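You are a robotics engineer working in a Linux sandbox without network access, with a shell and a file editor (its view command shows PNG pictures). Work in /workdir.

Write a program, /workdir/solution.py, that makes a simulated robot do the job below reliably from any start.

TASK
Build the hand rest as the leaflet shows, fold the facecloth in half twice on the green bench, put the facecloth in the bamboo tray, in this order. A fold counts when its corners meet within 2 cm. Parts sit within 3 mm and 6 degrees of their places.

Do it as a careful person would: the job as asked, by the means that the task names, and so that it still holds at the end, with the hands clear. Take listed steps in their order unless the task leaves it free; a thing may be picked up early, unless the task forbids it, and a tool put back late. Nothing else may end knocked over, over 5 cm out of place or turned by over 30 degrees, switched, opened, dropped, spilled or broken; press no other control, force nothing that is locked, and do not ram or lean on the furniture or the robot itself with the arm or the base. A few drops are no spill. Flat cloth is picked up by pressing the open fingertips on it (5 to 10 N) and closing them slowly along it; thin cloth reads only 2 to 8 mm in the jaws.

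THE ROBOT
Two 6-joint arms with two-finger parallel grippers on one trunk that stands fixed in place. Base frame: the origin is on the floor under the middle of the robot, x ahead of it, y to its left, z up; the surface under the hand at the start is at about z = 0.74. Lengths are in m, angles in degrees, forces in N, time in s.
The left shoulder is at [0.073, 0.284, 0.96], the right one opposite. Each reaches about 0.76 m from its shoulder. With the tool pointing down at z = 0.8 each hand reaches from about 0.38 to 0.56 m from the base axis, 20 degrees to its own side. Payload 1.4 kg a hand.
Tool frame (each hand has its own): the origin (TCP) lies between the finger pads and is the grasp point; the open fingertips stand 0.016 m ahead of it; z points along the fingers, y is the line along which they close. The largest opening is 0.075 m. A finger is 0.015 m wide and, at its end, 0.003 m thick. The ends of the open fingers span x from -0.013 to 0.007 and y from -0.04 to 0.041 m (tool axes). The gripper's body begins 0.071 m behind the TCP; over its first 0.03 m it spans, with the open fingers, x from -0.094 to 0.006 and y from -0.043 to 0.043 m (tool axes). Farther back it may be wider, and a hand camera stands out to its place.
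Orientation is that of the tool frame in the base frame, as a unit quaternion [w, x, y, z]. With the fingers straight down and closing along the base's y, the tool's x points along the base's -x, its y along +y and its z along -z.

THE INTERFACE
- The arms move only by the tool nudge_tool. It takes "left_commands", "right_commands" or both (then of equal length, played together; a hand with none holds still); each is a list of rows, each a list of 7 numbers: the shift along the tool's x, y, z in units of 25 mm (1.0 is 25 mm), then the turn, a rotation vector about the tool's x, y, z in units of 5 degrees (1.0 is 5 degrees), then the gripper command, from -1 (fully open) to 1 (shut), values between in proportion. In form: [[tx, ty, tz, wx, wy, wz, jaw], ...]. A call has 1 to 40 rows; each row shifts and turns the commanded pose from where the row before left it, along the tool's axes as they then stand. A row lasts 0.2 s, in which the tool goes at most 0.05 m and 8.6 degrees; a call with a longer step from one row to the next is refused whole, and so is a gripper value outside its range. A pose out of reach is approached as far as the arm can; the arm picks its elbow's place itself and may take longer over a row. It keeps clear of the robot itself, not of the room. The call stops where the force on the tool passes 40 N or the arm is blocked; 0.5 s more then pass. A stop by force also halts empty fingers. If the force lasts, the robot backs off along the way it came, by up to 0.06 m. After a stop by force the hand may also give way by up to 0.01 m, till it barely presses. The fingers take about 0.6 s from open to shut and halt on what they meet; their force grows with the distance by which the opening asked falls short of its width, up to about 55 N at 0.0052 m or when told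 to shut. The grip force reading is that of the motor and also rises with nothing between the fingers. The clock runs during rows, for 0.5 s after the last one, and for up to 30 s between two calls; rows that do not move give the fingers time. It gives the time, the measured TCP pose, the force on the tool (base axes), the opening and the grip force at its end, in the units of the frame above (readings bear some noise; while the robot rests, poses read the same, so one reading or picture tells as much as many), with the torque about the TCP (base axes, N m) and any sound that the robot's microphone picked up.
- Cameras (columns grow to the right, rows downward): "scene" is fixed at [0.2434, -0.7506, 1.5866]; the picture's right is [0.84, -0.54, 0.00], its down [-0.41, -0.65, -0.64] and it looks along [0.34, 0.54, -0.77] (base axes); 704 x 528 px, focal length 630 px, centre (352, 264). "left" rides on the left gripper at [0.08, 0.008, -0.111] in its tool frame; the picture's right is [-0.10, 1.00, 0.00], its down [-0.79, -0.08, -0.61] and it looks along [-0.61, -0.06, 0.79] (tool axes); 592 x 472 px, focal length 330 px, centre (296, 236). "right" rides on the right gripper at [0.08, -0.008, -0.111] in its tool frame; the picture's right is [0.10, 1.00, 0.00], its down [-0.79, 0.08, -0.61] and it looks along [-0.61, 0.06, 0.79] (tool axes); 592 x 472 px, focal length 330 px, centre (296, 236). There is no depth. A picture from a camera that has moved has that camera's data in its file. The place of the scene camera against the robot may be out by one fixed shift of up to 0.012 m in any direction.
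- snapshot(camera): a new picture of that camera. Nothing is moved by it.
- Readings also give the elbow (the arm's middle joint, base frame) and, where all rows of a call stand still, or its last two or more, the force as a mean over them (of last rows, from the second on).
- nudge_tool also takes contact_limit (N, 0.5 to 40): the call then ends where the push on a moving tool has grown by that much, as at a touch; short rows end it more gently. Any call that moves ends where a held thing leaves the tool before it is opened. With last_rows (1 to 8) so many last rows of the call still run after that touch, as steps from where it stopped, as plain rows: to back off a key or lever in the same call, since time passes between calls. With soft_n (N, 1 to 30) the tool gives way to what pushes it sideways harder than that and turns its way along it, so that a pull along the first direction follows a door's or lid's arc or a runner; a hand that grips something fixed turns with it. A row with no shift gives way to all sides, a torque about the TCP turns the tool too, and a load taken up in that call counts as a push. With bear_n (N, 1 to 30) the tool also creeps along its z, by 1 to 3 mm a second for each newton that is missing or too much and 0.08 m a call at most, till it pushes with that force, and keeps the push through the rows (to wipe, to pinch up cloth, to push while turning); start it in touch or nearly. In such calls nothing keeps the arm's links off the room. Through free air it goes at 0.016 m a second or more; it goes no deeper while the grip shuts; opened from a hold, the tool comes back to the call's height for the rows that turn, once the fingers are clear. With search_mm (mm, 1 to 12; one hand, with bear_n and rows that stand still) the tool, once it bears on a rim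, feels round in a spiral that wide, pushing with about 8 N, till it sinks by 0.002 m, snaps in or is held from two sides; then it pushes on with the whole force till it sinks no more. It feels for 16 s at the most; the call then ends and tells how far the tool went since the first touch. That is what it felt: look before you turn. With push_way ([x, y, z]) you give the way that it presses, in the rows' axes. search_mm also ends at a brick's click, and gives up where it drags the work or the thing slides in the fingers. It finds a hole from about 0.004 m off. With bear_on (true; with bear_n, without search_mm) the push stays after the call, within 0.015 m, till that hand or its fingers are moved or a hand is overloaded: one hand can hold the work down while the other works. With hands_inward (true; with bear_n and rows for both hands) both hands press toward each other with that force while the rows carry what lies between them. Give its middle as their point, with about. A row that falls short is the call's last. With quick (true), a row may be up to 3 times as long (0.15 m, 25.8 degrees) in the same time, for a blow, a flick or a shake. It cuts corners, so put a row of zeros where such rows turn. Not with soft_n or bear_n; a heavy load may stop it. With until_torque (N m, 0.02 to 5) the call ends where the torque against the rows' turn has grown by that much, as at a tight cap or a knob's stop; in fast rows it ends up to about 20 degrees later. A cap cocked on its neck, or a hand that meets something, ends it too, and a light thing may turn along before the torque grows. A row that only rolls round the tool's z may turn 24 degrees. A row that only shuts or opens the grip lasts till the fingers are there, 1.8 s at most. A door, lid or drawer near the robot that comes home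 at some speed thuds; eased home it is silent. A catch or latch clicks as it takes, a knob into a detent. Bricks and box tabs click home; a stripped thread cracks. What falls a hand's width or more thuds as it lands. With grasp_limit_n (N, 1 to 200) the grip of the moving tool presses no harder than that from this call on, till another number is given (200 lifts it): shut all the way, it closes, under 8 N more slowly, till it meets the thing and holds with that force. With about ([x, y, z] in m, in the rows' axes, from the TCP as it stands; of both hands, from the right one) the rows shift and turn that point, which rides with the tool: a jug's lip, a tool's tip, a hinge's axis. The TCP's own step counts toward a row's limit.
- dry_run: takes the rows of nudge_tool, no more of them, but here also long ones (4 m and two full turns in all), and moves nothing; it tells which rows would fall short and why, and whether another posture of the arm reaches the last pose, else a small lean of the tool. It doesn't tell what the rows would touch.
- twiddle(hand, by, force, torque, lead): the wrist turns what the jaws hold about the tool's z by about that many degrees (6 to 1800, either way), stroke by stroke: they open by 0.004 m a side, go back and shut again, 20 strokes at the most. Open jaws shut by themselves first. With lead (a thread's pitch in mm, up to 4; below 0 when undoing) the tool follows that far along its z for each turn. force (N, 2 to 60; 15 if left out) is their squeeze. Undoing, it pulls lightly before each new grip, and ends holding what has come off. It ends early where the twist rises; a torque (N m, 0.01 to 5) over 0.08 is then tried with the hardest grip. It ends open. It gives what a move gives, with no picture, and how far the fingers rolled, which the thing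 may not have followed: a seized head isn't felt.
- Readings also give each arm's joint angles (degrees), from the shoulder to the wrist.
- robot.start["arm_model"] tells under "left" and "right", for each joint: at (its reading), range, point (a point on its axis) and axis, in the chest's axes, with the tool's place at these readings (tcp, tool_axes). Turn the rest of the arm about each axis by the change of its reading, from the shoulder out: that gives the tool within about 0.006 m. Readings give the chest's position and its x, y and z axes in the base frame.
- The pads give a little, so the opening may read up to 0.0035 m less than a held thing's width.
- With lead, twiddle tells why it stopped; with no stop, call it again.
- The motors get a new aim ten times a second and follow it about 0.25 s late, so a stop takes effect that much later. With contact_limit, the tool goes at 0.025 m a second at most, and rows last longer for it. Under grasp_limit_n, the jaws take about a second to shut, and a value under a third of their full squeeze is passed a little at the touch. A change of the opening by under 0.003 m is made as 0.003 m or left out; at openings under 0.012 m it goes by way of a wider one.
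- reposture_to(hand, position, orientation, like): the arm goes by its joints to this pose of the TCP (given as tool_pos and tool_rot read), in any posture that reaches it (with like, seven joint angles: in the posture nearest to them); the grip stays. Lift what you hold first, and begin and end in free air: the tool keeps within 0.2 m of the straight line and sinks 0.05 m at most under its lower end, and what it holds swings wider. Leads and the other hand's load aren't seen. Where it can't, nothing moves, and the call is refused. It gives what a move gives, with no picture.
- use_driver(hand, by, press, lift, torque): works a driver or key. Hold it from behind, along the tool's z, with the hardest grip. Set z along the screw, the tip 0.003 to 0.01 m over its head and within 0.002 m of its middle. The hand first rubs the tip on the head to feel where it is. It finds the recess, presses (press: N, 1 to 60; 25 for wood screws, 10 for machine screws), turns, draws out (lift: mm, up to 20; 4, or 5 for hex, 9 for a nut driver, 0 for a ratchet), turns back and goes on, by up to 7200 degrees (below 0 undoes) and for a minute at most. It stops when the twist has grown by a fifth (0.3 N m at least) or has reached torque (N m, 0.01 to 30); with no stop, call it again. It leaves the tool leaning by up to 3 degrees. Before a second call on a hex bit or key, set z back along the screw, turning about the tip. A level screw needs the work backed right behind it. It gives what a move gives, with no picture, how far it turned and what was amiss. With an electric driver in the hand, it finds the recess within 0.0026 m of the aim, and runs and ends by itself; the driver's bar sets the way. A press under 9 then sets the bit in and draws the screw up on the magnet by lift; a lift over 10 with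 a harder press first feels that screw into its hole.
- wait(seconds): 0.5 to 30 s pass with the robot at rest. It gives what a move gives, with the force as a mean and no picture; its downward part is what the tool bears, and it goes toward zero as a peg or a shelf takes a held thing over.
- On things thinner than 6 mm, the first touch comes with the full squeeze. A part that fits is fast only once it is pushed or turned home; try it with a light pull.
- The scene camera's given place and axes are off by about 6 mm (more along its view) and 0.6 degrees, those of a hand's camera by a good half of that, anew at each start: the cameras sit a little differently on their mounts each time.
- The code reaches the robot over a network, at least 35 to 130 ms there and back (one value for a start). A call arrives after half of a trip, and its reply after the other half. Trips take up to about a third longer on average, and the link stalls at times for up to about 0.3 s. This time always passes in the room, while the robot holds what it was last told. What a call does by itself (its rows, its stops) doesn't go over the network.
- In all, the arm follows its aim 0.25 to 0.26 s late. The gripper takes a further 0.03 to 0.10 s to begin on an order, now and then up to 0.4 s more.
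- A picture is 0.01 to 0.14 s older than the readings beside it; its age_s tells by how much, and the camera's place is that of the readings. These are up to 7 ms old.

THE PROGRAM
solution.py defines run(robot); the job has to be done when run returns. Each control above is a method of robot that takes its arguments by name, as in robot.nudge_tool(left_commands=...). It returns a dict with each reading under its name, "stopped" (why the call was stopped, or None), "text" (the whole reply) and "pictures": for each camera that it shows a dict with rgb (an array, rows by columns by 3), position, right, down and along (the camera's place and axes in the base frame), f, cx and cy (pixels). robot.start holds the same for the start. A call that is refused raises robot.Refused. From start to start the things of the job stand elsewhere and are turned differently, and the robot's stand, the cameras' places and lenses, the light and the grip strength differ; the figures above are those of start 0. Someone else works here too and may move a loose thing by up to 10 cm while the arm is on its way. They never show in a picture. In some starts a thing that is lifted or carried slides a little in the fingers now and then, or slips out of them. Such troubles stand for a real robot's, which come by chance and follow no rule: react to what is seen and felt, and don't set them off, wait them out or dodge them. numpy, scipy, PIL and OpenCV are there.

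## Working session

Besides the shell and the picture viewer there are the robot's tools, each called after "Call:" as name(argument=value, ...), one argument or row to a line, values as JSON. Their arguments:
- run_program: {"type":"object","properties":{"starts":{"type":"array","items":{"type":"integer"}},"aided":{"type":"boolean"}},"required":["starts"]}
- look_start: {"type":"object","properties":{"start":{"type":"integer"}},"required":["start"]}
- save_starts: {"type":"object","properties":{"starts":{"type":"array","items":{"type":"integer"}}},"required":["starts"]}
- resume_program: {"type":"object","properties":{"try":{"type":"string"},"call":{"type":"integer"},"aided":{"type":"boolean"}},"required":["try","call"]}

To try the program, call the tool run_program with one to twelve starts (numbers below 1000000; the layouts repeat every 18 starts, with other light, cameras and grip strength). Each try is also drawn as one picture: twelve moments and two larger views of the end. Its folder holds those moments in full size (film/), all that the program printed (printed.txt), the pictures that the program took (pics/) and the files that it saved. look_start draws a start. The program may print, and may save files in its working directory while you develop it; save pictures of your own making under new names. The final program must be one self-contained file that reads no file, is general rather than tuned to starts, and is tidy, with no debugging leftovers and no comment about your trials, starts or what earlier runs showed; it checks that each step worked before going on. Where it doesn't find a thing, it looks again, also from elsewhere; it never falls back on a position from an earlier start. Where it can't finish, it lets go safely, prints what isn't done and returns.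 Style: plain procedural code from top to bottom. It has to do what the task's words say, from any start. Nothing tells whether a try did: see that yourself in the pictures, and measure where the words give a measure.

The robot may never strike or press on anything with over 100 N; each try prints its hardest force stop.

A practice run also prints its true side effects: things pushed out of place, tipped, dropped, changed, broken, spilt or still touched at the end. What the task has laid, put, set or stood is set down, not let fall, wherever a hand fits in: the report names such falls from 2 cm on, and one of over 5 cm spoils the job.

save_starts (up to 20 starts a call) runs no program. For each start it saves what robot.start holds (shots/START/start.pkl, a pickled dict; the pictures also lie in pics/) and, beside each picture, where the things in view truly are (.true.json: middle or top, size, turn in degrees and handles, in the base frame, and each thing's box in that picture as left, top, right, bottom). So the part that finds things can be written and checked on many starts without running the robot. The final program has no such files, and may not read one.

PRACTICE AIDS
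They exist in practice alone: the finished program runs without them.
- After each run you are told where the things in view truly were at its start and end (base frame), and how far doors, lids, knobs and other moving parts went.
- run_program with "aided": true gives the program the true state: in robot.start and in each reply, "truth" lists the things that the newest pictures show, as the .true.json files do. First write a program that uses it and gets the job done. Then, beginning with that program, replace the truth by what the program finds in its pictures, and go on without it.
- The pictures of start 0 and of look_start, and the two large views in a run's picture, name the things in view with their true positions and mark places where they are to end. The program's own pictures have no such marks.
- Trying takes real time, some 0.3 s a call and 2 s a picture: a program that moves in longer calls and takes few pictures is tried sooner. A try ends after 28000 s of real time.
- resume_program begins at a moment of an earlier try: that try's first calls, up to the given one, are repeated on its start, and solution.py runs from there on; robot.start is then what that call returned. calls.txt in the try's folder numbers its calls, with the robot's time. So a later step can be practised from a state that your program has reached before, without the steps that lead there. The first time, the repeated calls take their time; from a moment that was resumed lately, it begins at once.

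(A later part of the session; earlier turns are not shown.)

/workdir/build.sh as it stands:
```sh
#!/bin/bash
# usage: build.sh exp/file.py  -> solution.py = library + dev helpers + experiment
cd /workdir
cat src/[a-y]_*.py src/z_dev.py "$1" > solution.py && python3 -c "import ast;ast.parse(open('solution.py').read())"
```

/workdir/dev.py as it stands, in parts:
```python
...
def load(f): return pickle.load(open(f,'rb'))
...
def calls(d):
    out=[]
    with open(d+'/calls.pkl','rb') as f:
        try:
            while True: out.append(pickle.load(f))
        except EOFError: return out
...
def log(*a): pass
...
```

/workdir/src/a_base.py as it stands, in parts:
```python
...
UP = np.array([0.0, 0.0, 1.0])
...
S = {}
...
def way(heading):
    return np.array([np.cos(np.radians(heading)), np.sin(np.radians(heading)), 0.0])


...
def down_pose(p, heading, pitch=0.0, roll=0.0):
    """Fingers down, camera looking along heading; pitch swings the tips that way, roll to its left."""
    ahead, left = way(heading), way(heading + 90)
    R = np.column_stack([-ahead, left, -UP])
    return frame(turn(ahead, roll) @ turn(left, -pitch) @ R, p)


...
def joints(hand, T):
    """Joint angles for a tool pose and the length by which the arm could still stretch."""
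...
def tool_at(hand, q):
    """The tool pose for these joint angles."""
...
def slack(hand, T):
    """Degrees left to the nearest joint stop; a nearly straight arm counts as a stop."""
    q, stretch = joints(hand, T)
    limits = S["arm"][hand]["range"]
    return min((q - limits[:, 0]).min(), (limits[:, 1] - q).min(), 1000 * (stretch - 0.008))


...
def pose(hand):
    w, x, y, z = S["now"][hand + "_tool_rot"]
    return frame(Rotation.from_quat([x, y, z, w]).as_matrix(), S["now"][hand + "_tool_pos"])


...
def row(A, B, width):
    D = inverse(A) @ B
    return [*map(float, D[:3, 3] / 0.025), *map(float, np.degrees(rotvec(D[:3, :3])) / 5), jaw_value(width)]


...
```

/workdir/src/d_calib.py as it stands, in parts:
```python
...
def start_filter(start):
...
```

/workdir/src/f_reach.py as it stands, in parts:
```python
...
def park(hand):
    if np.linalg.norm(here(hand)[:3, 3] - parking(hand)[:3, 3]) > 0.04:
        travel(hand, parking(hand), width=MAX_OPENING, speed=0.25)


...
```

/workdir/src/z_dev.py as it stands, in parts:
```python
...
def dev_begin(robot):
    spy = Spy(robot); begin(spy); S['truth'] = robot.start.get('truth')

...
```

View /workdir/pics/a.png

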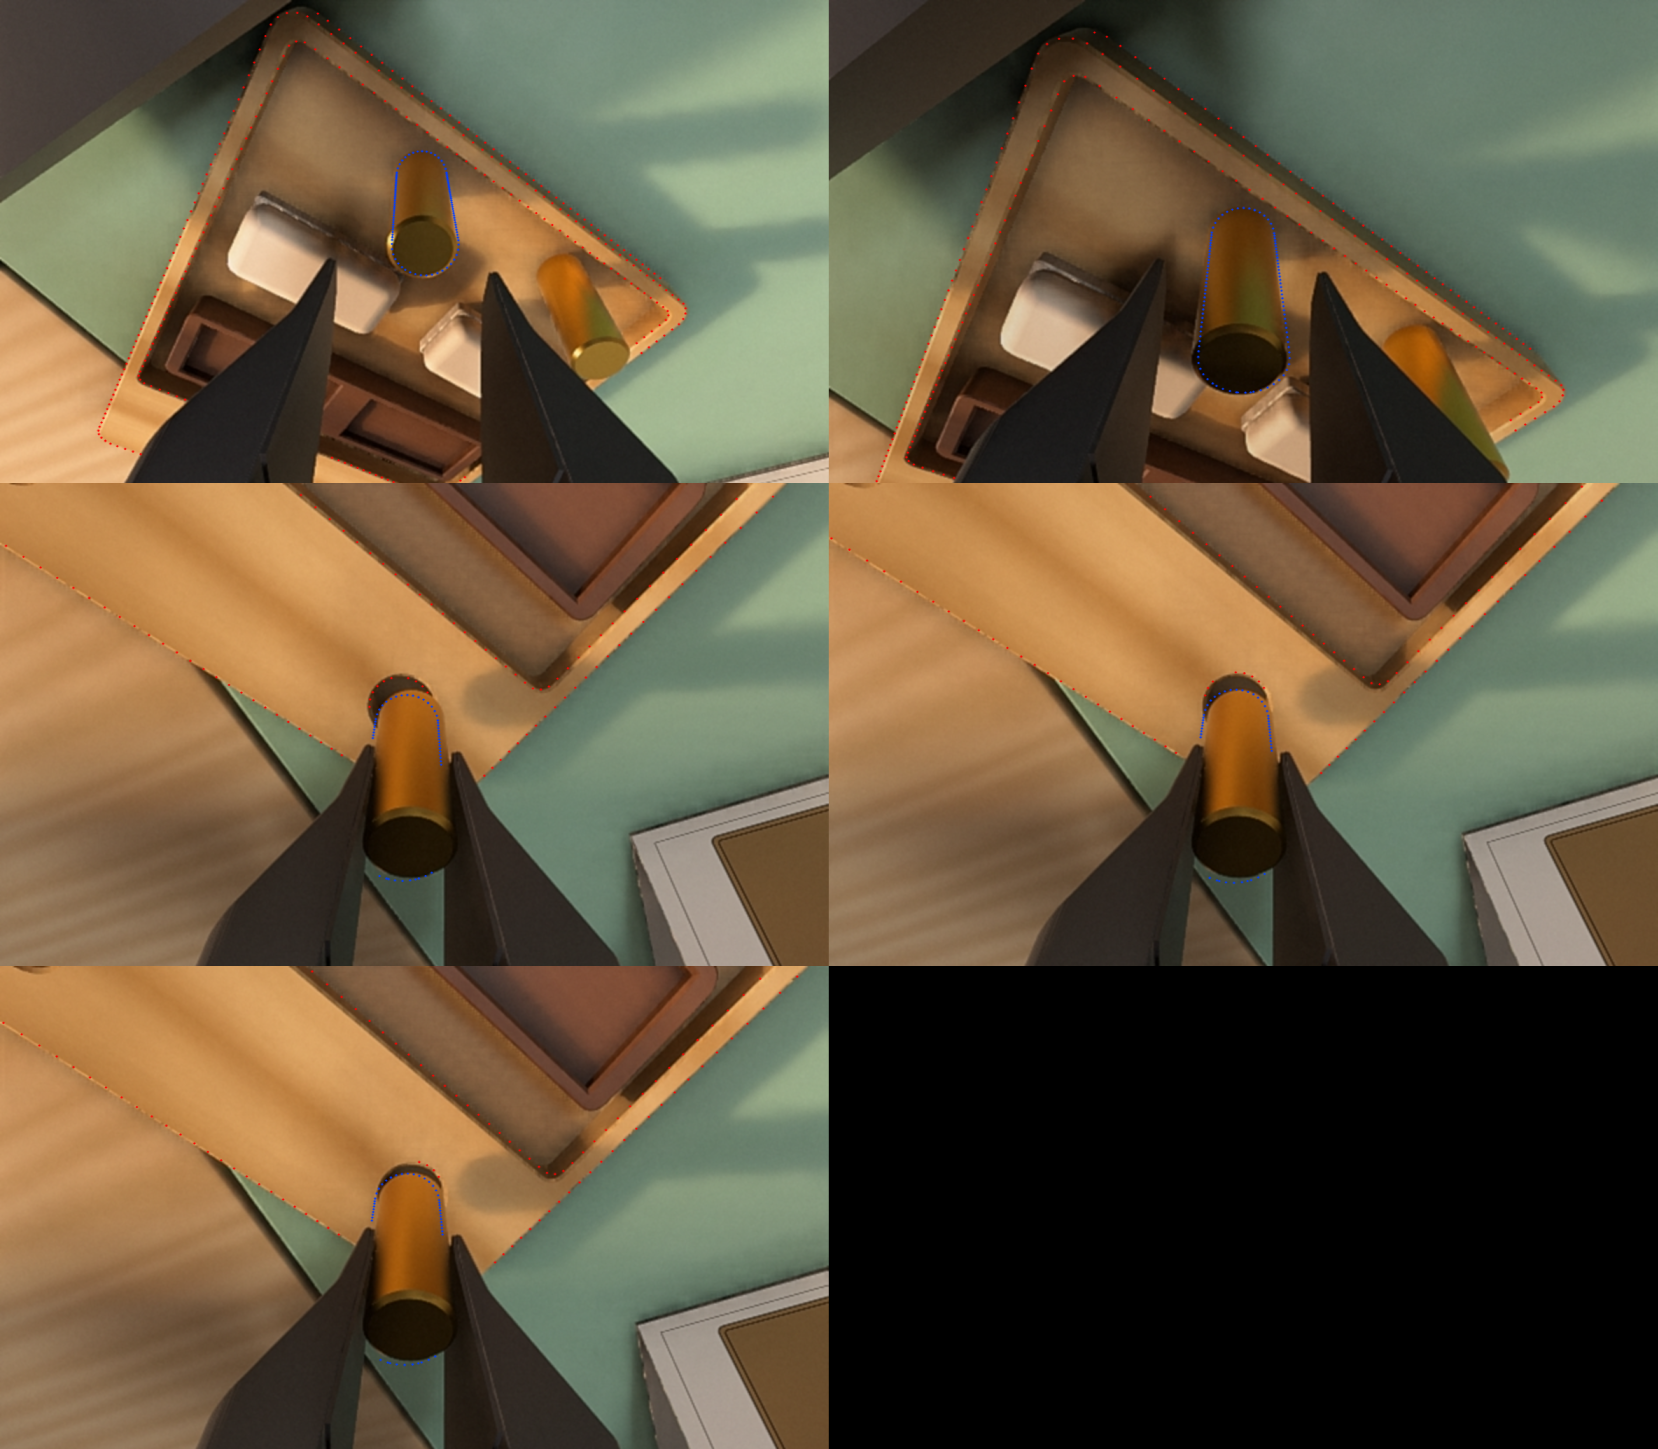

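```bash
cd /workdir && grep -v "  tray" runs/009_start23/log.txt | cut -c1-190 | sed -n '/===== 2/,$p' | head -42; echo; grep -v "  tray" runs/009_start29/log.txt | cut -c1-190 | head -44
```

```text
[  71.1] ===== 2 bridge right 25 [ 0.3 24.9  5.8] lean 0.0
[  75.4]   part 0.82 272 0.96 [ 0.6 -0.   0.3  0.  -0.1 -0.5] err [-1.4 -0.1  1. ]
[  78.9]   part 0.8 276 0.92 [ 0.5  0.2 -0.1 -0.   0.1 -0. ] err [-1.9 -0.3  0.9]
[  81.1] closed     r p=[ 0.422  -0.2182  0.7671] err=[1.8 4.  1.1] rot=[-1.   0.3 -0.4] F=[-0.9, -0.1, 1.6] open=0.0499 ff=52.8 stop=None
[  83.6]   hand [(0.83, 221, 1.82, [-0.7, -0.4, -0.6]), (0.83, 221, 1.83, [-0.7, -0.4, -0.7])]  err [-1.8  1.   1.2]
[  85.2]   hand [(0.83, 221, 1.83, [-0.7, -0.4, -0.6]), (0.84, 222, 1.84, [-0.8, -0.4, -0.6])]  err [-1.5  0.7  1.5]
[  86.9]   hand [(0.83, 221, 1.83, [-0.7, -0.3, -0.6]), (0.83, 221, 1.83, [-0.8, -0.3, -0.6])]  err [-1.3  1.6  1. ]
[  88.6]   over [ 0.4 -0.5 14.8 -0.1  0.1  0.1]
[  90.8] pressed    r p=[ 0.4593 -0.1385  0.8271] err=[ 1.4  2.1 19. ] rot=[-1.  -0.1 -0.1] F=[2.1, 0.1, 9.3] open=0.0499 ff=52.9 stop=None
[  90.8]   high 0.4 [ 0.2 -1.5  0.4 -0.3  0.2  0.2]
[  91.8] eased      r p=[ 0.4568 -0.1394  0.8297] err=[0. 0. 0.] rot=[0. 0. 0.] F=[-0.7, -0.1, -0.8] open=0.0499 ff=53.4 stop=stopped in row 2 (right hand): the force on the tool changed by 
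[ 100.4]   sits 2 0.86 301 1.0 [-0.4 -0.1 -0.  -0.8  0.2  0.1] off 0.6 [([0.2, 111.4, 65.0], 0, 0)]
[ 100.4] ===== 3 cushion right 11 [-52.6 -47.9   7.4] lean 0.0
[ 104.9]   part 0.89 98 1.0 [ 3.3  3.8 -0.  -0.  -0.1 -1.7] err [-0.   0.1 -0.7]
[ 108.2]   part 0.92 98 0.94 [ 0.1 -0.1  0.  -0.  -0.2  0. ] err [-0.1  0.2 -0.6]
[ 110.2] closed     r p=[ 0.3395 -0.2635  0.7717] err=[ 3.1  0.9 -0.1] rot=[-0.3 -0.1  0. ] F=[0.4, 0.4, 0.2] open=0.0331 ff=51.7 stop=None
[ 113.3]   hand [(0.56, 62, 1.42, [0.3, 0.3, 0.2]), (0.92, 65, 1.77, [-0.7, 6.7, -11.8])] SLID err [ 1.9 -1.2 -7.2]
[ 113.3]   bridge 0.93 135 [ 0.2 -1.  -0.   0.  -0.  -0.3] err [-0.  -1.9 -0. ]
[ 115.1]   hand [(0.9, 64, 1.73, [0.1, 0.2, -0.1]), (0.9, 64, 1.72, [0.1, 0.6, -1.8])]  err [ 1.6 -1.3 -6.2]
[ 115.1]   bridge 0.95 85 [ 0.4 -1.5 -0.   0.  -0.  -0.2] err [ 0.2 -2.3 -0. ]
[ 116.6]   hand [(0.91, 64, 1.73, [0.1, 0.2, -0.2]), (0.92, 54, 1.73, [-0.1, 0.6, -1.0])]  err [ 0.7 -1.7 -6.3]
[ 116.6]   bridge 0.94 73 [ 0.3 -1.5  0.   0.  -0.  -0.3] err [ 0.1 -2.3  0. ]
[ 119.4]   over [ 0.2  0.2  7.6 -0.1  0.1  0.1]
[ 121.5] pressed    r p=[ 0.4158 -0.1198  0.85  ] err=[ 2.1  1.1 16.6] rot=[-0.5 -0.5 -0.3] F=[4.0, 1.7, 8.6] open=0.0331 ff=51.8 stop=None
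[ 121.5]   high -2.6 [-0.4 -1.6 -2.6 -0.9  0.4 -0. ]
[ 122.4] eased      r p=[ 0.4125 -0.1207  0.8511] err=[0. 0. 0.] rot=[0. 0. 0.] F=[-1.0, -0.7, 0.5] open=0.0331 ff=51.1 stop=stopped in row 1 (right hand): the force on the tool changed by a
[ 130.9]   bridge 0.9 197 [-0.3 -0.  -0.1 -0.1 -0.  -0.2] err [-0.5 -0.9 -0.1]
[ 130.9]   sits 3 0.86 66 0.88 [-0.3  1.6 -2.4 -2.2  0.6  0. ] off 0.8 [([-50.3, 110.1, 81.0], 0, 0), ([57.6, -52.0, 8.0], 2, 0)]
[ 130.9] ===== 4 cushion right 21 [ 57.6 -50.8   7.7] lean 5.0
[ 135.3]   part 0.9 98 1.0 [ 0.4  1.  -0.  -0.  -0.1 -0.7] err [-0.3  0.2 -0.3]
[ 141.2]   part 0.84 98 0.95 [ 0.1  0.   0.1 -0.  -0.1 -0. ] err [-0.5  0.1 -0.2]
[ 143.4] closed     r p=[ 0.4416 -0.3131  0.7716] err=[ 1.8  1.5 -0.3] rot=[-0.4 -0.1  0.1] F=[-0.3, 0.1, -0.5] open=0.0331 ff=49.9 stop=None
[ 146.4]   hand [(0.59, 63, 1.38, [0.7, 1.6, 0.3]), (0.83, 66, 1.63, [-1.1, 8.8, -9.8])] SLID err [ 1.4  0.1 -7.3]
[ 146.4]   bridge 0.91 60 [-1.2 -0.3  0.2 -0.  -0.  -0.1] err [-1.4 -1.2  0.2]
[ 148.2]   hand [(0.89, 66, 1.72, [0.0, -0.2, -0.2]), (0.9, 66, 1.74, [0.0, 0.1, -1.2])]  err [ 0.6 -0.4 -6.9]
[ 148.2]   bridge 0.97 57 [-1.1 -0.9  0.6 -0.  -0.  -0.2] err [-1.3 -1.8  0.6]
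[ 149.8]   hand [(0.82, 66, 1.71, [-0.0, -0.1, -0.3]), (0.89, 66, 1.77, [-0.0, 0.2, -1.4])]  err [ 0.9 -0.4 -6.4]
[ 149.8]   bridge 0.97 24 [-1.1 -1.1  0.8 -0.  -0.  -0.1] err [-1.3 -2.   0.8]
[ 154.8]   over [ 0.4  0.4  9.4 -0.6  0.4 -0. ]
[ 156.8] pressed    r p=[ 0.5072 -0.1633  0.8504] err=[-6.8 -1.5 11.9] rot=[-1.3 -4.   0.6] F=[-3.2, -0.3, 4.2] open=0.0331 ff=49.4 stop=None
[ 156.8]   high -2.6 [-2.3 -1.  -2.6 -0.8  0.7 -0. ]
[ 157.9] eased      r p=[ 0.5055 -0.1639  0.8522] err=[0. 0. 0.] rot=[0. 0. 0.] F=[-3.6, -0.5, -0.1] open=0.0331 ff=49.8 stop=stopped in row 3 (right hand): the force on the tool changed by 

[  11.5] locate right 0.9231780767440796 372 [ 0.3345 -0.2432  0.7586]
[  11.5]   loose [('l', [40.0, -115.8, 30.7], 1.0), ('b', [-0.3, 24.7, 6.2], 1.0), ('c', [57.2, -52.4, 7.6], 1.0), ('c', [-56.4, -52.7, 7.6], 1.0)]
[  11.5] [[([-48.8, -116.8, 31.0], 0, 0), ([41.4, -115.9, 31.0], 0, 0)], [([0.7, 25.1, 5.0], 1, 0)], [([-56.3, -52.9, 8.0], -2, 0), ([57.7, -52.2, 8.0], 2, 0)]]
[  17.4]   loose [('l', [39.2, -116.0, 31.1], 1.0), ('l', [-49.6, -115.9, 30.7], 1.0), ('b', [-0.0, 24.7, 6.3], 1.0), ('c', [57.3, -52.2, 7.5], 1.0), ('c', [-56.2, -52.4, 7.3], 1.0)]
[  17.4] ===== 0 leg right 8 [ -49.6 -115.9   30.7] lean 0.0
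[  23.2]   part 0.9 103 0.84 [-0.5  0.3  0.  -0.   0.1 -0.3] err [-0.7  1.5 -0.3]
[  26.8]   part 0.9 103 0.84 [-0.1  0.1  0.3 -0.1  0.1  0.2] err [-0.7  1.6 -0. ]
[  28.9] closed     r p=[ 0.4031 -0.344   0.7966] err=[0.1 0.6 0.8] rot=[-0.4  0.1 -0. ] F=[0.2, 0.4, 0.9] open=0.0227 ff=59.1 stop=None
[  32.0]   hand [(0.96, 46, 1.91, [-0.7, -1.1, 0.3]), (0.96, 46, 1.9, [0.6, -3.0, -0.7])]  err [ 0.4 -0.2 -0.3]
[  33.3]   hand [(0.97, 46, 1.92, [-0.7, -1.1, 0.2]), (0.97, 46, 1.92, [0.7, -3.1, -0.8])]  err [ 0.4 -0.3 -0.3]
[  34.4]   hand [(0.97, 46, 1.92, [-0.7, -1.1, 0.3]), (0.97, 46, 1.92, [0.6, -3.1, -0.8])]  err [ 0.4 -0.2 -0.3]
[  38.8]   over [ 29.6 -16.4  38.7   0.5   0.8  -4.6]
[  39.8] pressed    r p=[ 0.2194 -0.2772  0.8349] err=[222.4  56.1 178. ] rot=[-1.1  5.3 32.3] F=[1.0, -0.4, -1.1] open=0.0227 ff=58.1 stop=None
[  39.8]   high 38.7 [ 29.6 -16.4  38.7   0.5   0.8  -4.6]
[  41.0] eased      r p=[ 0.22   -0.2771  0.8347] err=[0. 0. 0.] rot=[0. 0. 0.] F=[-0.5, -0.3, -0.7] open=0.0227 ff=59.0 stop=stopped in row 2 (right hand): the force on the tool changed by 
[  41.0]   hand [(0.98, 46, 1.92, [-0.7, -1.1, 0.3]), (0.97, 46, 1.9, [0.7, -3.1, -0.8])]  err [ 0.3  0.1 -0.4]
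[  42.2]   hand [(0.97, 46, 1.92, [-0.7, -1.1, 0.2]), (0.97, 46, 1.93, [0.5, -2.9, -0.7])]  err [ 0.3 -0.9 -0.1]
[  43.3]   hand [(0.98, 46, 1.93, [-0.7, -1.1, 0.2]), (0.98, 46, 1.94, [0.5, -2.9, -0.7])]  err [ 0.3 -0.9 -0.1]
[  48.0]   over [ 29.1 -16.4  37.8   0.4   0.5  -4.2]
[  66.6] pressed    r p=[ 0.2201 -0.2775  0.8104] err=[0. 0. 0.] rot=[0. 0. 0.] F=[-0.9, 0.3, 9.0] open=0.0227 ff=58.9 stop=None
[  66.6]   high 14.2 [ 30.4 -17.1  14.2  -0.3   0.2  -3.9]
[  67.5] eased      r p=[ 0.2186 -0.2778  0.8109] err=[0. 0. 0.] rot=[0. 0. 0.] F=[1.5, 0.1, 0.9] open=0.0227 ff=58.6 stop=stopped in row 1 (right hand): the force on the tool changed by as 
[  68.7]   hand [(0.97, 46, 1.97, [-0.8, -1.0, 0.3]), (0.97, 48, 1.97, [-0.7, -1.2, 0.4])]  err [ 0.7 -0.2 -0.3]
[  69.8]   hand [(0.98, 46, 1.97, [-0.8, -0.9, 0.2]), (0.98, 46, 1.97, [-0.6, -1.3, 0.3])]  err [ 0.8 -0.3 -0.4]
[  70.9]   hand [(0.97, 46, 1.97, [-0.8, -0.9, 0.2]), (0.97, 48, 1.97, [-0.7, -1.2, 0.3])]  err [ 0.9 -0.4 -0.4]
[  75.3]   over [ 28.6 -15.3  23.7  -0.    0.6  -3.9]
[  77.8] pressed    r p=[ 0.2187 -0.2768  0.8075] err=[217.4  51.9  53.9] rot=[ 1.2  4.  27.9] F=[-1.6, -1.0, 31.6] open=0.0227 ff=58.9 stop=None
[  77.8]   high 11.1 [ 29.6 -15.1  11.1   0.    0.7  -3.9]
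[  78.8] eased      r p=[ 0.2193 -0.2768  0.8119] err=[0. 0. 0.] rot=[0. 0. 0.] F=[-0.1, 0.8, 0.6] open=0.0227 ff=58.1 stop=stopped in row 2 (right hand): the force on the tool changed by as
[  83.2]   hand [(0.97, 46, 1.96, [-0.7, -1.1, 0.4]), (0.98, 48, 1.97, [-1.0, -0.7, 1.1])]  err [ 1.4 -0.5  0. ]
[  84.3]   hand [(0.96, 46, 1.95, [-0.7, -1.1, 0.4]), (0.98, 48, 1.97, [-0.9, -0.9, 1.0])]  err [ 1.3 -0.6  0.1]
[  85.3]   hand [(0.97, 46, 1.95, [-0.7, -1.1, 0.5]), (0.98, 47, 1.97, [-1.0, -0.8, 1.1])]  err [ 1.2 -0.6  0.1]
[  90.4]   over [ 27.3 -14.3  20.2  -0.1   0.6  -4. ]
[ 108.0] pressed    r p=[ 0.2188 -0.2765  0.8102] err=[0. 0. 0.] rot=[0. 0. 0.] F=[-0.4, -0.4, 8.9] open=0.0227 ff=58.6 stop=None
[ 108.0]   high 14.0 [ 29.7 -15.6  14.   -0.6  -0.1  -4.6]
[ 109.0] eased      r p=[ 0.2176 -0.2769  0.8114] err=[0. 0. 0.] rot=[0. 0. 0.] F=[0.0, 0.5, 0.3] open=0.0227 ff=58.5 stop=stopped in row 2 (right hand): the force on the tool changed by as 
[ 116.0]   sits 0 0.32 76 0.14 [-0.8 -1.9  0.6  2.3 -2.8 -0. ] off 3.7 [([-58.4, 83.2, 46.0], 29, 0), ([41.4, -115.9, 31.0], 0, 0)]
[ 118.5]   sits 0 0.79 75 -0.07 [-2.6  2.8  0.7  0.5  2.3 -0. ] off 2.4 [([-58.4, 83.2, 46.0], 29, 0), ([41.4, -115.9, 31.0], 0, 0)]
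[ 120.6]   loose [('l', [-57.9, 82.4, 46.2], 1.0), ('l', [39.9, -115.6, 30.7], 1.0), ('b', [-0.2, 24.7, 6.3], 1.0), ('c', [57.0, -52.5, 7.5], 1.0), ('c', [-56.5, -52.4, 7.6], 1.0)]
[ 120.6] ===== 0 leg right 4 [-57.9  82.4  46.2] lean 0.0
[ 124.4]   part 0.93 103 0.95 [-0.9 -0.2 -0.1  0.  -0.1  0.2] err [-0.   0.   0.1]
[ 129.1]   part 0.92 103 0.96 [-0.1 -0.2 -0.   0.  -0.1  0.2] err [-0.2  0.1  0.1]
[ 133.5] closed     r p=[ 0.2154 -0.2789  0.8575] err=[ -1.4  -7.4 337.3] rot=[-0.5  0.4  7.2] F=[0.7, 0.5, 0.0] open=0.0 ff=46.2 stop=None
[ 138.9]   loose [('l', [-58.1, 82.4, 46.2], 1.0), ('l', [39.8, -115.6, 30.8], 1.0), ('b', [-0.2, 24.6, 6.1], 1.0), ('c', [57.2, -52.3, 7.6], 1.0), ('c', [-56.5, -52.5, 7.7], 1.0)]
```

```bash
cd /workdir && cat > exp/t10.py <<'E'
exec(open('/workdir/dev.py').read())
d='/workdir/runs/'+sys.argv[1]; t0,t1=float(sys.argv[2]),float(sys.argv[3]); h=sys.argv[4] if len(sys.argv)>4 else 'right'
for i,c in enumerate(calls(d)):
    r=c['reply']
    if 't' in r and t0<=r['t']<=t1:
        S['now']=r; rows=np.array(c['kw'].get(h+'_commands',[[0]*7]))
        print(i,r['t'],c['name'],len(rows),'sum',(rows[:,:3].sum(0)*25).round(0),(rows[:,3:6].sum(0)*5).round(0),{k:v for k,v in c['kw'].items() if 'commands' not in k},'p',r[h+'_tool_pos'],'F',r[h+'_contact_force'],'op',r[h+'_opening'],'q',np.round(r[h+'_joint angles']).astype(int).tolist(),str(r['stopped'])[:60] if r['stopped'] else '')
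E
python3 exp/t10.py 009_start23 152 175; python3 exp/t10.py 009_start29 30 40; python3 - <<'E'
exec(open('/workdir/dev.py').read())
for c in calls('/workdir/runs/009_start29'):
    if 33<c['reply'].get('t',0)<35.6: print(c['reply']['text'][:900])
E
```

```text
72 152.5 nudge_tool 3 sum [-2.  1.  1.] [ 0.  0. -0.] {} p [0.5073, -0.1704, 0.861] F [5.2, 1.0, -0.2] op 0.0331 q [12, 67, 0, 29, 87, 89, 37] 
73 153.5 nudge_tool 3 sum [-2.  1. -1.] [0. 1. 0.] {} p [0.5069, -0.1705, 0.8606] F [0.5, -0.4, 0.0] op 0.0331 q [12, 67, 0, 29, 87, 89, 37] 
74 154.8 nudge_tool 3 sum [-2.  1. -1.] [0. 0. 0.] {} p [0.509, -0.1704, 0.8624] F [-1.2, -0.6, 0.1] op 0.0331 q [12, 67, 0, 28, 88, 89, 37] 
75 156.8 nudge_tool 7 sum [-3.  1. 27.] [0. 0. 0.] {} p [0.512, -0.1704, 0.8504] F [-3.2, -0.3, 4.2] op 0.0331 q [12, 67, 0, 31, 84, 89, 37] 
76 157.9 nudge_tool 5 sum [-1.  0.  8.] [0. 0. 0.] {'contact_limit': 0.5} p [0.5102, -0.171, 0.8522] F [-3.6, -0.5, -0.1] op 0.0331 q [12, 68, 0, 28, 87, 89, 37] stopped in row 3 (right hand): the force on the tool changed
77 159.2 nudge_tool 3 sum [0. 0. 0.] [0. 0. 0.] {} p [0.5111, -0.1706, 0.8489] F [0.6, 0.2, 0.8] op 0.0523 q [12, 70, 0, 26, 88, 89, 37] 
78 160.5 nudge_tool 6 sum [  3.  -1. -50.] [0. 0. 0.] {} p [0.5099, -0.1704, 0.8541] F [-3.5, -0.4, -0.9] op 0.0523 q [12, 70, 0, 25, 89, 88, 37] 
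79 161.5 nudge_tool 5 sum [  3.  -1. -45.] [0. 0. 0.] {} p [0.5088, -0.1714, 0.8585] F [2.9, 0.9, -0.1] op 0.0523 q [12, 68, 0, 27, 88, 88, 37] 
80 162.8 nudge_tool 5 sum [  2.  -1. -40.] [0. 0. 0.] {} p [0.5072, -0.1722, 0.8644] F [6.3, 1.5, -0.3] op 0.0523 q [12, 66, 0, 30, 87, 88, 37] 
81 163.8 nudge_tool 5 sum [  2.  -1. -34.] [0. 0. 0.] {} p [0.5058, -0.1722, 0.8688] F [0.7, 0.7, -0.1] op 0.0523 q [12, 65, 0, 30, 87, 88, 37] 
82 168.4 nudge_tool 20 sum [ 58. -12.  71.] [ -0.  -6. -88.] {} p [0.433, -0.1959, 0.7959] F [0.0, 2.7, 0.6] op 0.0753 q [18, 39, 0, 95, 43, 86, -40] 
83 171.8 nudge_tool 12 sum [ 111.    1. -220.] [ 7.  0. 48.] {} p [0.3333, -0.2748, 1.0089] F [0.0, 0.6, -0.7] op 0.0749 q [8, 4, 0, 93, 76, 93, -7] 
7 32.0 nudge_tool 13 sum [220.  75. -40.] [ -1.   0. -32.] {} p [0.2296, -0.2729, 0.8381] F [0.3, -0.3, -0.4] op 0.0227 q [9, -4, 0, 143, 40, 89, -4] 
8 33.3 nudge_tool 6 sum [34.  9. 11.] [ 0. -1. -5.] {} p [0.2296, -0.273, 0.838] F [1.2, -1.1, -0.3] op 0.0227 q [9, -4, 0, 143, 40, 89, -4] 
9 34.4 nudge_tool 6 sum [34.  8. 15.] [ 0. -1. -5.] {} p [0.2295, -0.273, 0.838] F [1.1, 0.9, -1.1] op 0.0227 q [9, -4, 0, 143, 40, 89, -4] 
10 35.4 nudge_tool 6 sum [34.  8. 18.] [ 0. -1. -5.] {} p [0.2295, -0.273, 0.838] F [1.0, 0.2, 0.2] op 0.0227 q [9, -4, 0, 143, 40, 89, -4] 
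11 36.3 nudge_tool 6 sum [34.  8. 19.] [ 0. -1. -5.] {} p [0.2295, -0.273, 0.838] F [1.1, -0.5, 0.2] op 0.0227 q [9, -4, 0, 143, 40, 89, -4] 
12 37.1 nudge_tool 6 sum [34.  8. 19.] [ 0. -1. -5.] {} p [0.2295, -0.273, 0.838] F [1.5, 0.5, -1.0] op 0.0227 q [9, -4, 0, 143, 40, 89, -4] 
13 38.0 nudge_tool 6 sum [34.  8. 19.] [ 0. -1. -5.] {} p [0.2295, -0.273, 0.838] F [0.8, -0.4, -0.7] op 0.0227 q [9, -4, 0, 143, 40, 89, -4] 
14 38.8 nudge_tool 6 sum [34.  8. 19.] [ 0. -1. -5.] {} p [0.2294, -0.273, 0.838] F [0.2, 0.3, -0.5] op 0.0227 q [9, -4, 0, 143, 40, 89, -4] 
15 39.8 nudge_tool 9 sum [ 4.  2. 37.] [0. 0. 0.] {} p [0.2294, -0.273, 0.838] F [1.0, -0.4, -1.1] op 0.0227 q [9, -4, 0, 143, 40, 89, -4] 
t: 33.3
left_tool_pos: [0.2298, 0.4706, 0.9723]
left_tool_rot: [0.001, -0.385, 0.923, 0.001]
left_contact_force: [-0.6, 0.4, -0.3]
left_ft_torque: [0.03, 0.01, -0.01]
left_opening: 0.0749
left_finger_force: 0.1
left_joint angles: [-45.1, 2.5, 0.0, 103.7, 73.5, 90.1, 0.2]
left_elbow: [0.0821, 0.3217, 1.2241]
right_tool_pos: [0.2296, -0.273, 0.838]
right_tool_rot: [0.015, -0.113, 0.993, 0.011]
right_contact_force: [1.2, -1.1, -0.3]
right_ft_torque: [0.0, 0.03, 0.01]
right_opening: 0.0227
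right_finger_force: 58.6
right_joint angles: [8.9, -4.1, 0.0, 142.6, 39.8, 88.8, -4.1]
right_elbow: [0.061, -0.3002, 1.2231]
right hand out of reach, approached as far as the arm can: row 2 (row 2: the arm would meet the robot's body; short by 0.008 m and 1.0 degrees)
right joints allow a turn about the tool's z of: [0.0, -120.0]
chest position: [-0.0001, 0.0, 0.96]
chest axes: [[1.0, 0.0, 0.0], [0.0, 1.0,
t: 34.4
left_tool_pos: [0.2297, 0.4705, 0.9723]
left_tool_rot: [0.001, -0.385, 0.923, 0.001]
left_contact_force: [-0.8, 0.1, 0.8]
left_ft_torque: [0.04, 0.01, -0.01]
left_opening: 0.0749
left_finger_force: 0.0
left_joint angles: [-45.1, 2.5, 0.0, 103.7, 73.5, 90.1, 0.2]
left_elbow: [0.0821, 0.3217, 1.2241]
right_tool_pos: [0.2295, -0.273, 0.838]
right_tool_rot: [0.015, -0.113, 0.993, 0.011]
right_contact_force: [1.1, 0.9, -1.1]
right_ft_torque: [-0.03, 0.04, -0.01]
right_opening: 0.0227
right_finger_force: 58.9
right_joint angles: [8.9, -4.1, 0.0, 142.6, 39.8, 88.8, -4.1]
right_elbow: [0.061, -0.3002, 1.2231]
right hand out of reach, approached as far as the arm can: row 1 (row 1: the arm would meet the robot's body; short by 0.003 m and 0.0 degrees)
right joints allow a turn about the tool's z of: [0.0, -120.0]
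chest position: [-0.0001, 0.0, 0.96]
chest axes: [[1.0, 0.0, 0.0], [0.0, 1.0
t: 35.4
left_tool_pos: [0.2297, 0.4705, 0.9723]
left_tool_rot: [0.001, -0.385, 0.923, 0.001]
left_contact_force: [0.3, 0.1, -0.1]
left_ft_torque: [0.0, -0.02, 0.0]
left_opening: 0.0749
left_finger_force: 0.1
left_joint angles: [-45.1, 2.5, 0.0, 103.7, 73.5, 90.1, 0.2]
left_elbow: [0.0821, 0.3217, 1.2241]
right_tool_pos: [0.2295, -0.273, 0.838]
right_tool_rot: [0.015, -0.113, 0.993, 0.011]
right_contact_force: [1.0, 0.2, 0.2]
right_ft_torque: [0.0, 0.02, 0.0]
right_opening: 0.0227
right_finger_force: 59.0
right_joint angles: [8.9, -4.1, 0.0, 142.6, 39.8, 88.8, -4.1]
right_elbow: [0.061, -0.3002, 1.2231]
right hand out of reach, approached as far as the arm can: row 1 (row 1: the arm would meet the robot's body; short by 0.004 m and 0.0 degrees)
right joints allow a turn about the tool's z of: [0.0, -120.0]
chest position: [-0.0001, 0.0, 0.96]
chest axes: [[1.0, 0.0, 0.0], [0.0, 1.0, 0.0],
```

View /workdir/runs/009_start23/film.png

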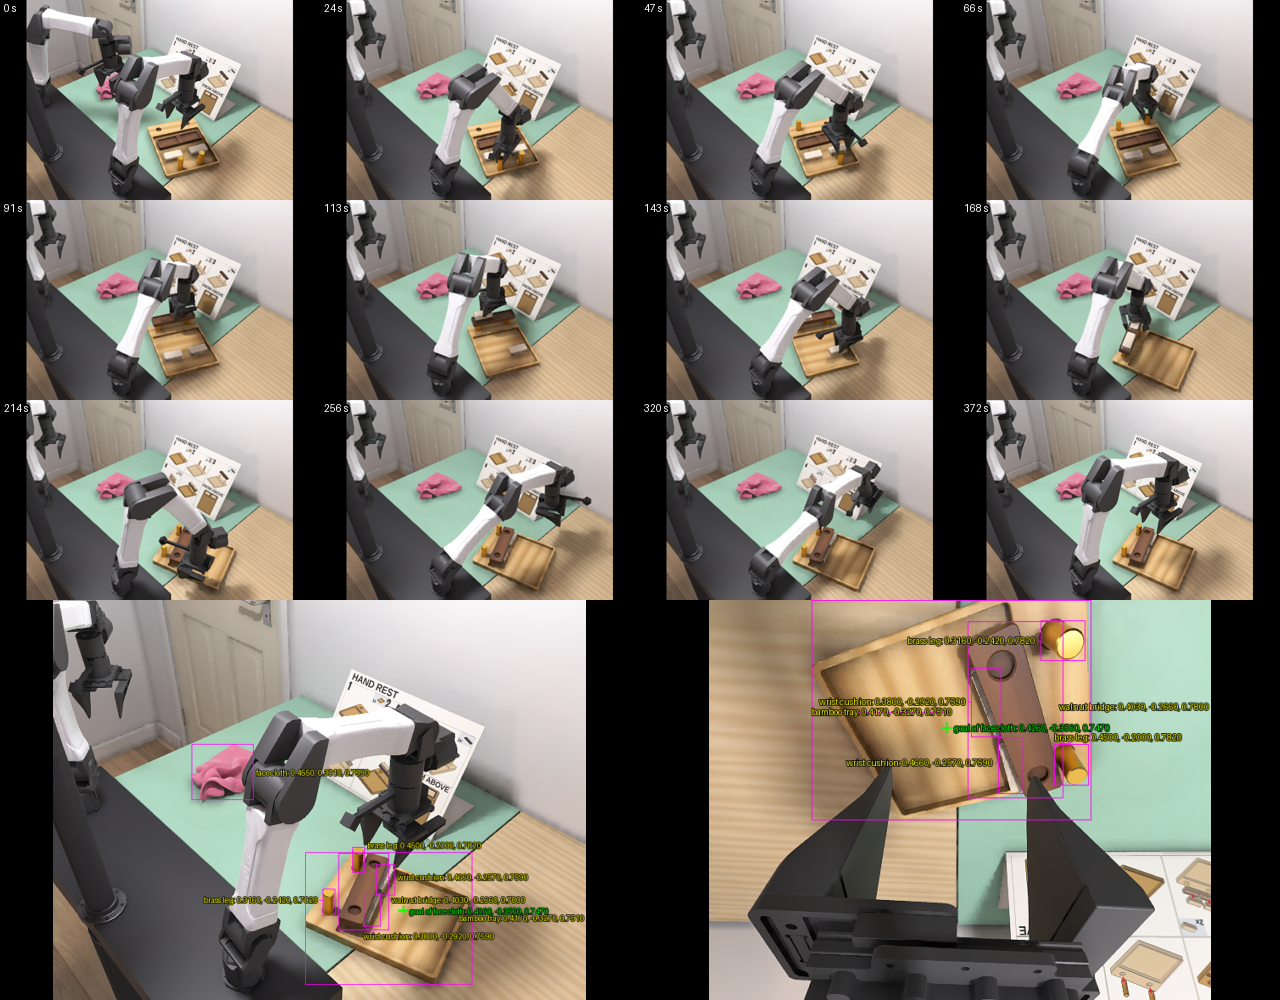

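```bash
cd /workdir && python3 - <<'E'
exec(open('/workdir/dev.py').read())
for c in calls('/workdir/runs/009_start23'):
    if 150<c['reply'].get('t',0)<169:
        S['now']=c['reply']; print(c['reply']['t'],[l for l in c['reply']['text'].split('\n') if 'reach' in l], joints('right',pose('right'))[1].round(4), slack('right',pose('right')).round(1))
print(S['arm'])
E
cat > exp/e7.py <<'E'

import re
def run(robot):
    dev_begin(robot); start_filter(S['robot'].start); S.update(loose=[], built={}, bamboo={})
    park('left')
    h = 'right'; base = S['arm'][h]['base'] * [1, 1, 0]; out = []
    dice = np.random.default_rng(int(abs(pose('right')[0, 3]) * 1e4))
    first = True
    for k in range(400):
        az, z, sw, pitch, roll = dice.uniform(-70, 90), dice.uniform(0.755, 1.05), dice.uniform(-110, 110), dice.uniform(-25, 45), dice.uniform(-15, 15)
        inward = k % 4 > 0
        rs = np.linspace(0.33, 0.06, 28) if inward else np.linspace(0.40, 0.67, 28)
        line = [down_pose(base + r * way(az) + z * UP, az + sw, pitch, roll) for r in rs]
        if slack(h, line[0]) < 3: continue
        a, b = joints(h, S['aim'][h])[0], joints(h, line[0])[0]
        path = [tool_at(h, a + s * (b - a)) for s in np.linspace(0, 1, 10)[1:-1]] + line
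        try:
            r = robot.dry_run(right_commands=[row(A, B, 0.075) for A, B in zip([S['aim'][h]] + path, path)])
        except robot.Refused as e:
            print('refused', e); continue
        if k < 8: log(r)
        out.append(dict(path=path, text=r['text'], inward=inward, par=(az, z, sw, pitch, roll)))
    pickle.dump(out, open('probe.pkl', 'wb'))
E
./build.sh exp/e7.py
```

```text
151.2 ['right hand out of reach, approached as far as the arm can: row 2 (row 2: joint 4 at its end (1 is at the shoulder); short by 0.003 m and 0.0 degrees)'] 0.0043 -3.7
152.5 [] 0.0049 -3.1
153.5 ['right hand out of reach, approached as far as the arm can: row 2 (row 2: joint 4 at its end (1 is at the shoulder); short by 0.003 m and 1.0 degrees)'] 0.0046 -3.4
154.8 [] 0.004 -4.0
156.8 [] 0.0056 -2.4
157.9 [] 0.0041 -3.9
159.2 [] 0.0027 -5.3
160.5 ['right hand out of reach, approached as far as the arm can: row 2 (row 2: joint 4 at its end (1 is at the shoulder); short by 0.008 m and 0.0 degrees)'] 0.003 -5.0
161.5 ['right hand out of reach, approached as far as the arm can: row 2 (row 2: joint 4 at its end (1 is at the shoulder); short by 0.011 m and 0.0 degrees)'] 0.0033 -4.7
162.8 ['right hand out of reach, approached as far as the arm can: row 2 (row 2: joint 4 at its end (1 is at the shoulder); short by 0.01 m and 0.0 degrees)'] 0.0053 -2.7
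163.8 ['right hand out of reach, approached as far as the arm can: row 2 (row 2: joint 4 at its end (1 is at the shoulder); short by 0.007 m and 0.0 degrees)'] 0.0053 -2.7
168.4 [] 0.1233 45.3
{'left': {'base': array([0.0599, 0.3   , 0.96  ]), 'offset': np.float64(0.01999024922149798), 'links': [np.float64(0.2639930550107619), np.float64(0.25225566383958953), np.float64(0.07405085910175732)], 'wrist': array([-0.044 ,  0.0001, -0.1663]), 'kink': np.float64(13.78680051194356), 'range': array([[-148.,  173.],
       [ -88.,  118.],
       [   2.,  175.],
       [ -88.,   88.],
       [   2.,  178.],
       [-118.,  118.]]), 'sign': np.float64(-1.0)}, 'right': {'base': array([ 0.0601, -0.3   ,  0.96  ]), 'offset': np.float64(0.01995645418709446), 'links': [np.float64(0.26397003625349), np.float64(0.2522756827147223), np.float64(0.07400211191295178)], 'wrist': array([-0.044 ,  0.    , -0.1663]), 'kink': np.float64(13.775616857648984), 'range': array([[-148.,  173.],
       [ -88.,  118.],
       [   2.,  175.],
       [ -88.,   88.],
       [   2.,  178.],
       [-118.,  118.]]), 'sign': np.float64(1.0)}}
```

Call:
run_program(
  starts=[5],
  aided=true,
)

```text
start 5: the program ran to its end; ended at 28 s after 312 calls; force stops 0; side effects: none; picture: runs/010_start5/film.png
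truly, at the start (base frame, m): walnut bridge middle [0.429, -0.225, 0.756], turned -25.0 degrees; brass leg middle [0.322, -0.329, 0.782], turned 154.0 degrees; brass leg middle [0.403, -0.369, 0.782], turned 154.0 degrees; wrist cushion middle [0.344, -0.269, 0.759], turned -28.0 degrees; wrist cushion middle [0.446, -0.319, 0.759], turned -24.0 degrees; facecloth middle [0.455, 0.301, 0.755], its own corners [[0.412, 0.362, 0.743], [0.335, 0.263, 0.753], [0.56, 0.239, 0.743], [0.562, 0.43, 0.746]], 49% lying open; green bench top [0.577, 0.097, 0.74], turned -90.0 degrees; bamboo tray top [0.404, -0.275, 0.747], turned -26.0 degrees; bamboo tray middle [0.417, -0.247, 0.751], turned -26.0 degrees
truly, at the end (base frame, m): walnut bridge middle [0.429, -0.225, 0.756], turned -25.0 degrees; brass leg middle [0.322, -0.329, 0.782], turned 154.0 degrees; brass leg middle [0.403, -0.369, 0.782], turned 154.0 degrees; wrist cushion middle [0.344, -0.269, 0.759], turned -28.0 degrees; wrist cushion middle [0.446, -0.319, 0.759], turned -24.0 degrees; facecloth middle [0.455, 0.301, 0.755], its own corners [[0.412, 0.362, 0.743], [0.335, 0.263, 0.753], [0.56, 0.239, 0.743], [0.562, 0.43, 0.746]], 49% lying open; green bench top [0.577, 0.097, 0.74], turned -90.0 degrees; bamboo tray top [0.404, -0.275, 0.747], turned -26.0 degrees; bamboo tray middle [0.417, -0.247, 0.751], turned -26.0 degrees
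```

```bash
cd /workdir && cut -c1-700 runs/010_start5/log.txt | head -5; python3 - <<'E'
exec(open('/workdir/dev.py').read())
import re,collections
o=load('/workdir/runs/010_start5/probe.pkl')
print(collections.Counter(re.sub(r'[-\d.]+','#',x['text'])[:130] for x in o).most_common(12))
E
```

```text
[   3.0] {'stopped': None, 'text': "right hand would fall short: row 24, 25, 26, 27, 28, 29, 30, 31, 32, 33, 34, 35, 36 (row 24: the arm can't take that pose from this posture; short by 0.003 m and 0.0 degrees; no clear posture reaches the last pose from here)", 'right hand would fall short': "row 24, 25, 26, 27, 28, 29, 30, 31, 32, 33, 34, 35, 36 (row 24: the arm can't take that pose from this posture; short by 0.003 m and 0.0 degrees; no clear posture reaches the last pose from here)", 'truth': [{'name': 'walnut bridge', 'centre': [0.429, -0.225, 0.756], 'size': [0.198, 0.05, 0.019], 'yaw': -25.0, 'tilt': 0, 'foot_top_z': [0.747, 0.766]}, {'name': 'brass leg', 'centre': [0.322, -0.329, 0.7
[   3.0] {'stopped': None, 'text': "right hand would fall short: row 32, 33, 34, 35, 36 (row 32: the arm would meet the robot's body; short by 0.004 m and 0.0 degrees; no clear posture reaches the last pose from here)", 'right hand would fall short': "row 32, 33, 34, 35, 36 (row 32: the arm would meet the robot's body; short by 0.004 m and 0.0 degrees; no clear posture reaches the last pose from here)", 'truth': [{'name': 'walnut bridge', 'centre': [0.429, -0.225, 0.756], 'size': [0.198, 0.05, 0.019], 'yaw': -25.0, 'tilt': 0, 'foot_top_z': [0.747, 0.766]}, {'name': 'brass leg', 'centre': [0.322, -0.329, 0.782], 'size': [0.024, 0.024, 0.07], 'yaw': 154.0, 'tilt': 0, 'foot_top_z': [0.747, 0.81
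[   3.0] {'stopped': None, 'text': "right hand would fall short: row 8, 9, 10, 11, 12, 13, 14, 15, 16, 17, 18, 19, 20, 21, 22, 23, 24, 25, 26, 27, 28, 29, 30, 31, 32, 33, 34, 35, 36 (row 8: the arm would meet the robot's body; short by 0.038 m and 17.0 degrees; no clear posture reaches the last pose from here)", 'right hand would fall short': "row 8, 9, 10, 11, 12, 13, 14, 15, 16, 17, 18, 19, 20, 21, 22, 23, 24, 25, 26, 27, 28, 29, 30, 31, 32, 33, 34, 35, 36 (row 8: the arm would meet the robot's body; short by 0.038 m and 17.0 degrees; no clear posture reaches the last pose from here)", 'truth': [{'name': 'walnut bridge', 'centre': [0.429, -0.225, 0.756], 'size': [0.198, 0.05, 0.019], 'yaw'
[   3.0] {'stopped': None, 'text': "right hand would fall short: row 30, 31, 32, 33, 34, 35, 36 (row 30: the arm would meet the robot's body; short by 0.005 m and 0.0 degrees; no clear posture reaches the last pose from here)", 'right hand would fall short': "row 30, 31, 32, 33, 34, 35, 36 (row 30: the arm would meet the robot's body; short by 0.005 m and 0.0 degrees; no clear posture reaches the last pose from here)", 'truth': [{'name': 'walnut bridge', 'centre': [0.429, -0.225, 0.756], 'size': [0.198, 0.05, 0.019], 'yaw': -25.0, 'tilt': 0, 'foot_top_z': [0.747, 0.766]}, {'name': 'brass leg', 'centre': [0.322, -0.329, 0.782], 'size': [0.024, 0.024, 0.07], 'yaw': 154.0, 'tilt': 0, 'foot_top_
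[   3.0] {'stopped': None, 'text': "right hand would fall short: row 29, 30, 31, 32, 33, 34, 35, 36 (row 29: the arm would meet the robot's body; short by 0.004 m and 0.0 degrees; no clear posture reaches the last pose from here)", 'right hand would fall short': "row 29, 30, 31, 32, 33, 34, 35, 36 (row 29: the arm would meet the robot's body; short by 0.004 m and 0.0 degrees; no clear posture reaches the last pose from here)", 'truth': [{'name': 'walnut bridge', 'centre': [0.429, -0.225, 0.756], 'size': [0.198, 0.05, 0.019], 'yaw': -25.0, 'tilt': 0, 'foot_top_z': [0.747, 0.766]}, {'name': 'brass leg', 'centre': [0.322, -0.329, 0.782], 'size': [0.024, 0.024, 0.07], 'yaw': 154.0, 'tilt': 0, 'f
[("right hand would fall short: row #, #, #, #, # (row #: the arm would meet the robot's body; short by # m and # degrees; no clear p", 18), ("right hand would fall short: row #, #, #, #, #, #, # (row #: the arm would meet the robot's body; short by # m and # degrees; no c", 17), ("right hand would fall short: row #, #, #, #, #, # (row #: the arm would meet the robot's body; short by # m and # degrees; no clea", 15), ("right hand would fall short: row #, #, #, #, #, #, #, #, #, # (row #: the arm would meet the robot's body; short by # m and # degr", 14), ("right hand would fall short: row #, #, #, #, #, #, #, #, #, #, # (row #: the arm would meet the robot's body; short by # m and # d", 14), ("right hand would fall short: row #, #, #, #, #, #, #, # (row #: the arm would meet the robot's body; short by # m and # degrees; n", 13), ("right hand would fall short: row #, #, #, #, #, #, #, #, #, #, #, #, #, # (row #: the arm would meet the robot's body; short by # ", 10), ('right hand would fall short: row #, #, #, #, #, #, #, #, #, #, #, #, #, #, #, #, #, # (row #: joint # at its end (# is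 at the shou', 10), ("right hand would fall short: row #, #, #, #, #, #, #, #, # (row #: the arm would meet the robot's body; short by # m and # degrees", 10), ('right hand would fall short: row #, #, #, #, #, #, #, #, #, #, #, #, #, #, #, #, #, #, #, #, #, #, #, #, #, #, #, #, # (row #: the', 9), ("right hand would fall short: row #, #, #, #, #, #, #, #, #, #, #, #, # (row #: the arm would meet the robot's body; short by # m a", 9), ("right hand would fall short: row #, #, #, #, #, #, #, #, #, #, #, #, #, #, # (row #: the arm would meet the robot's body; short by", 8)]
```

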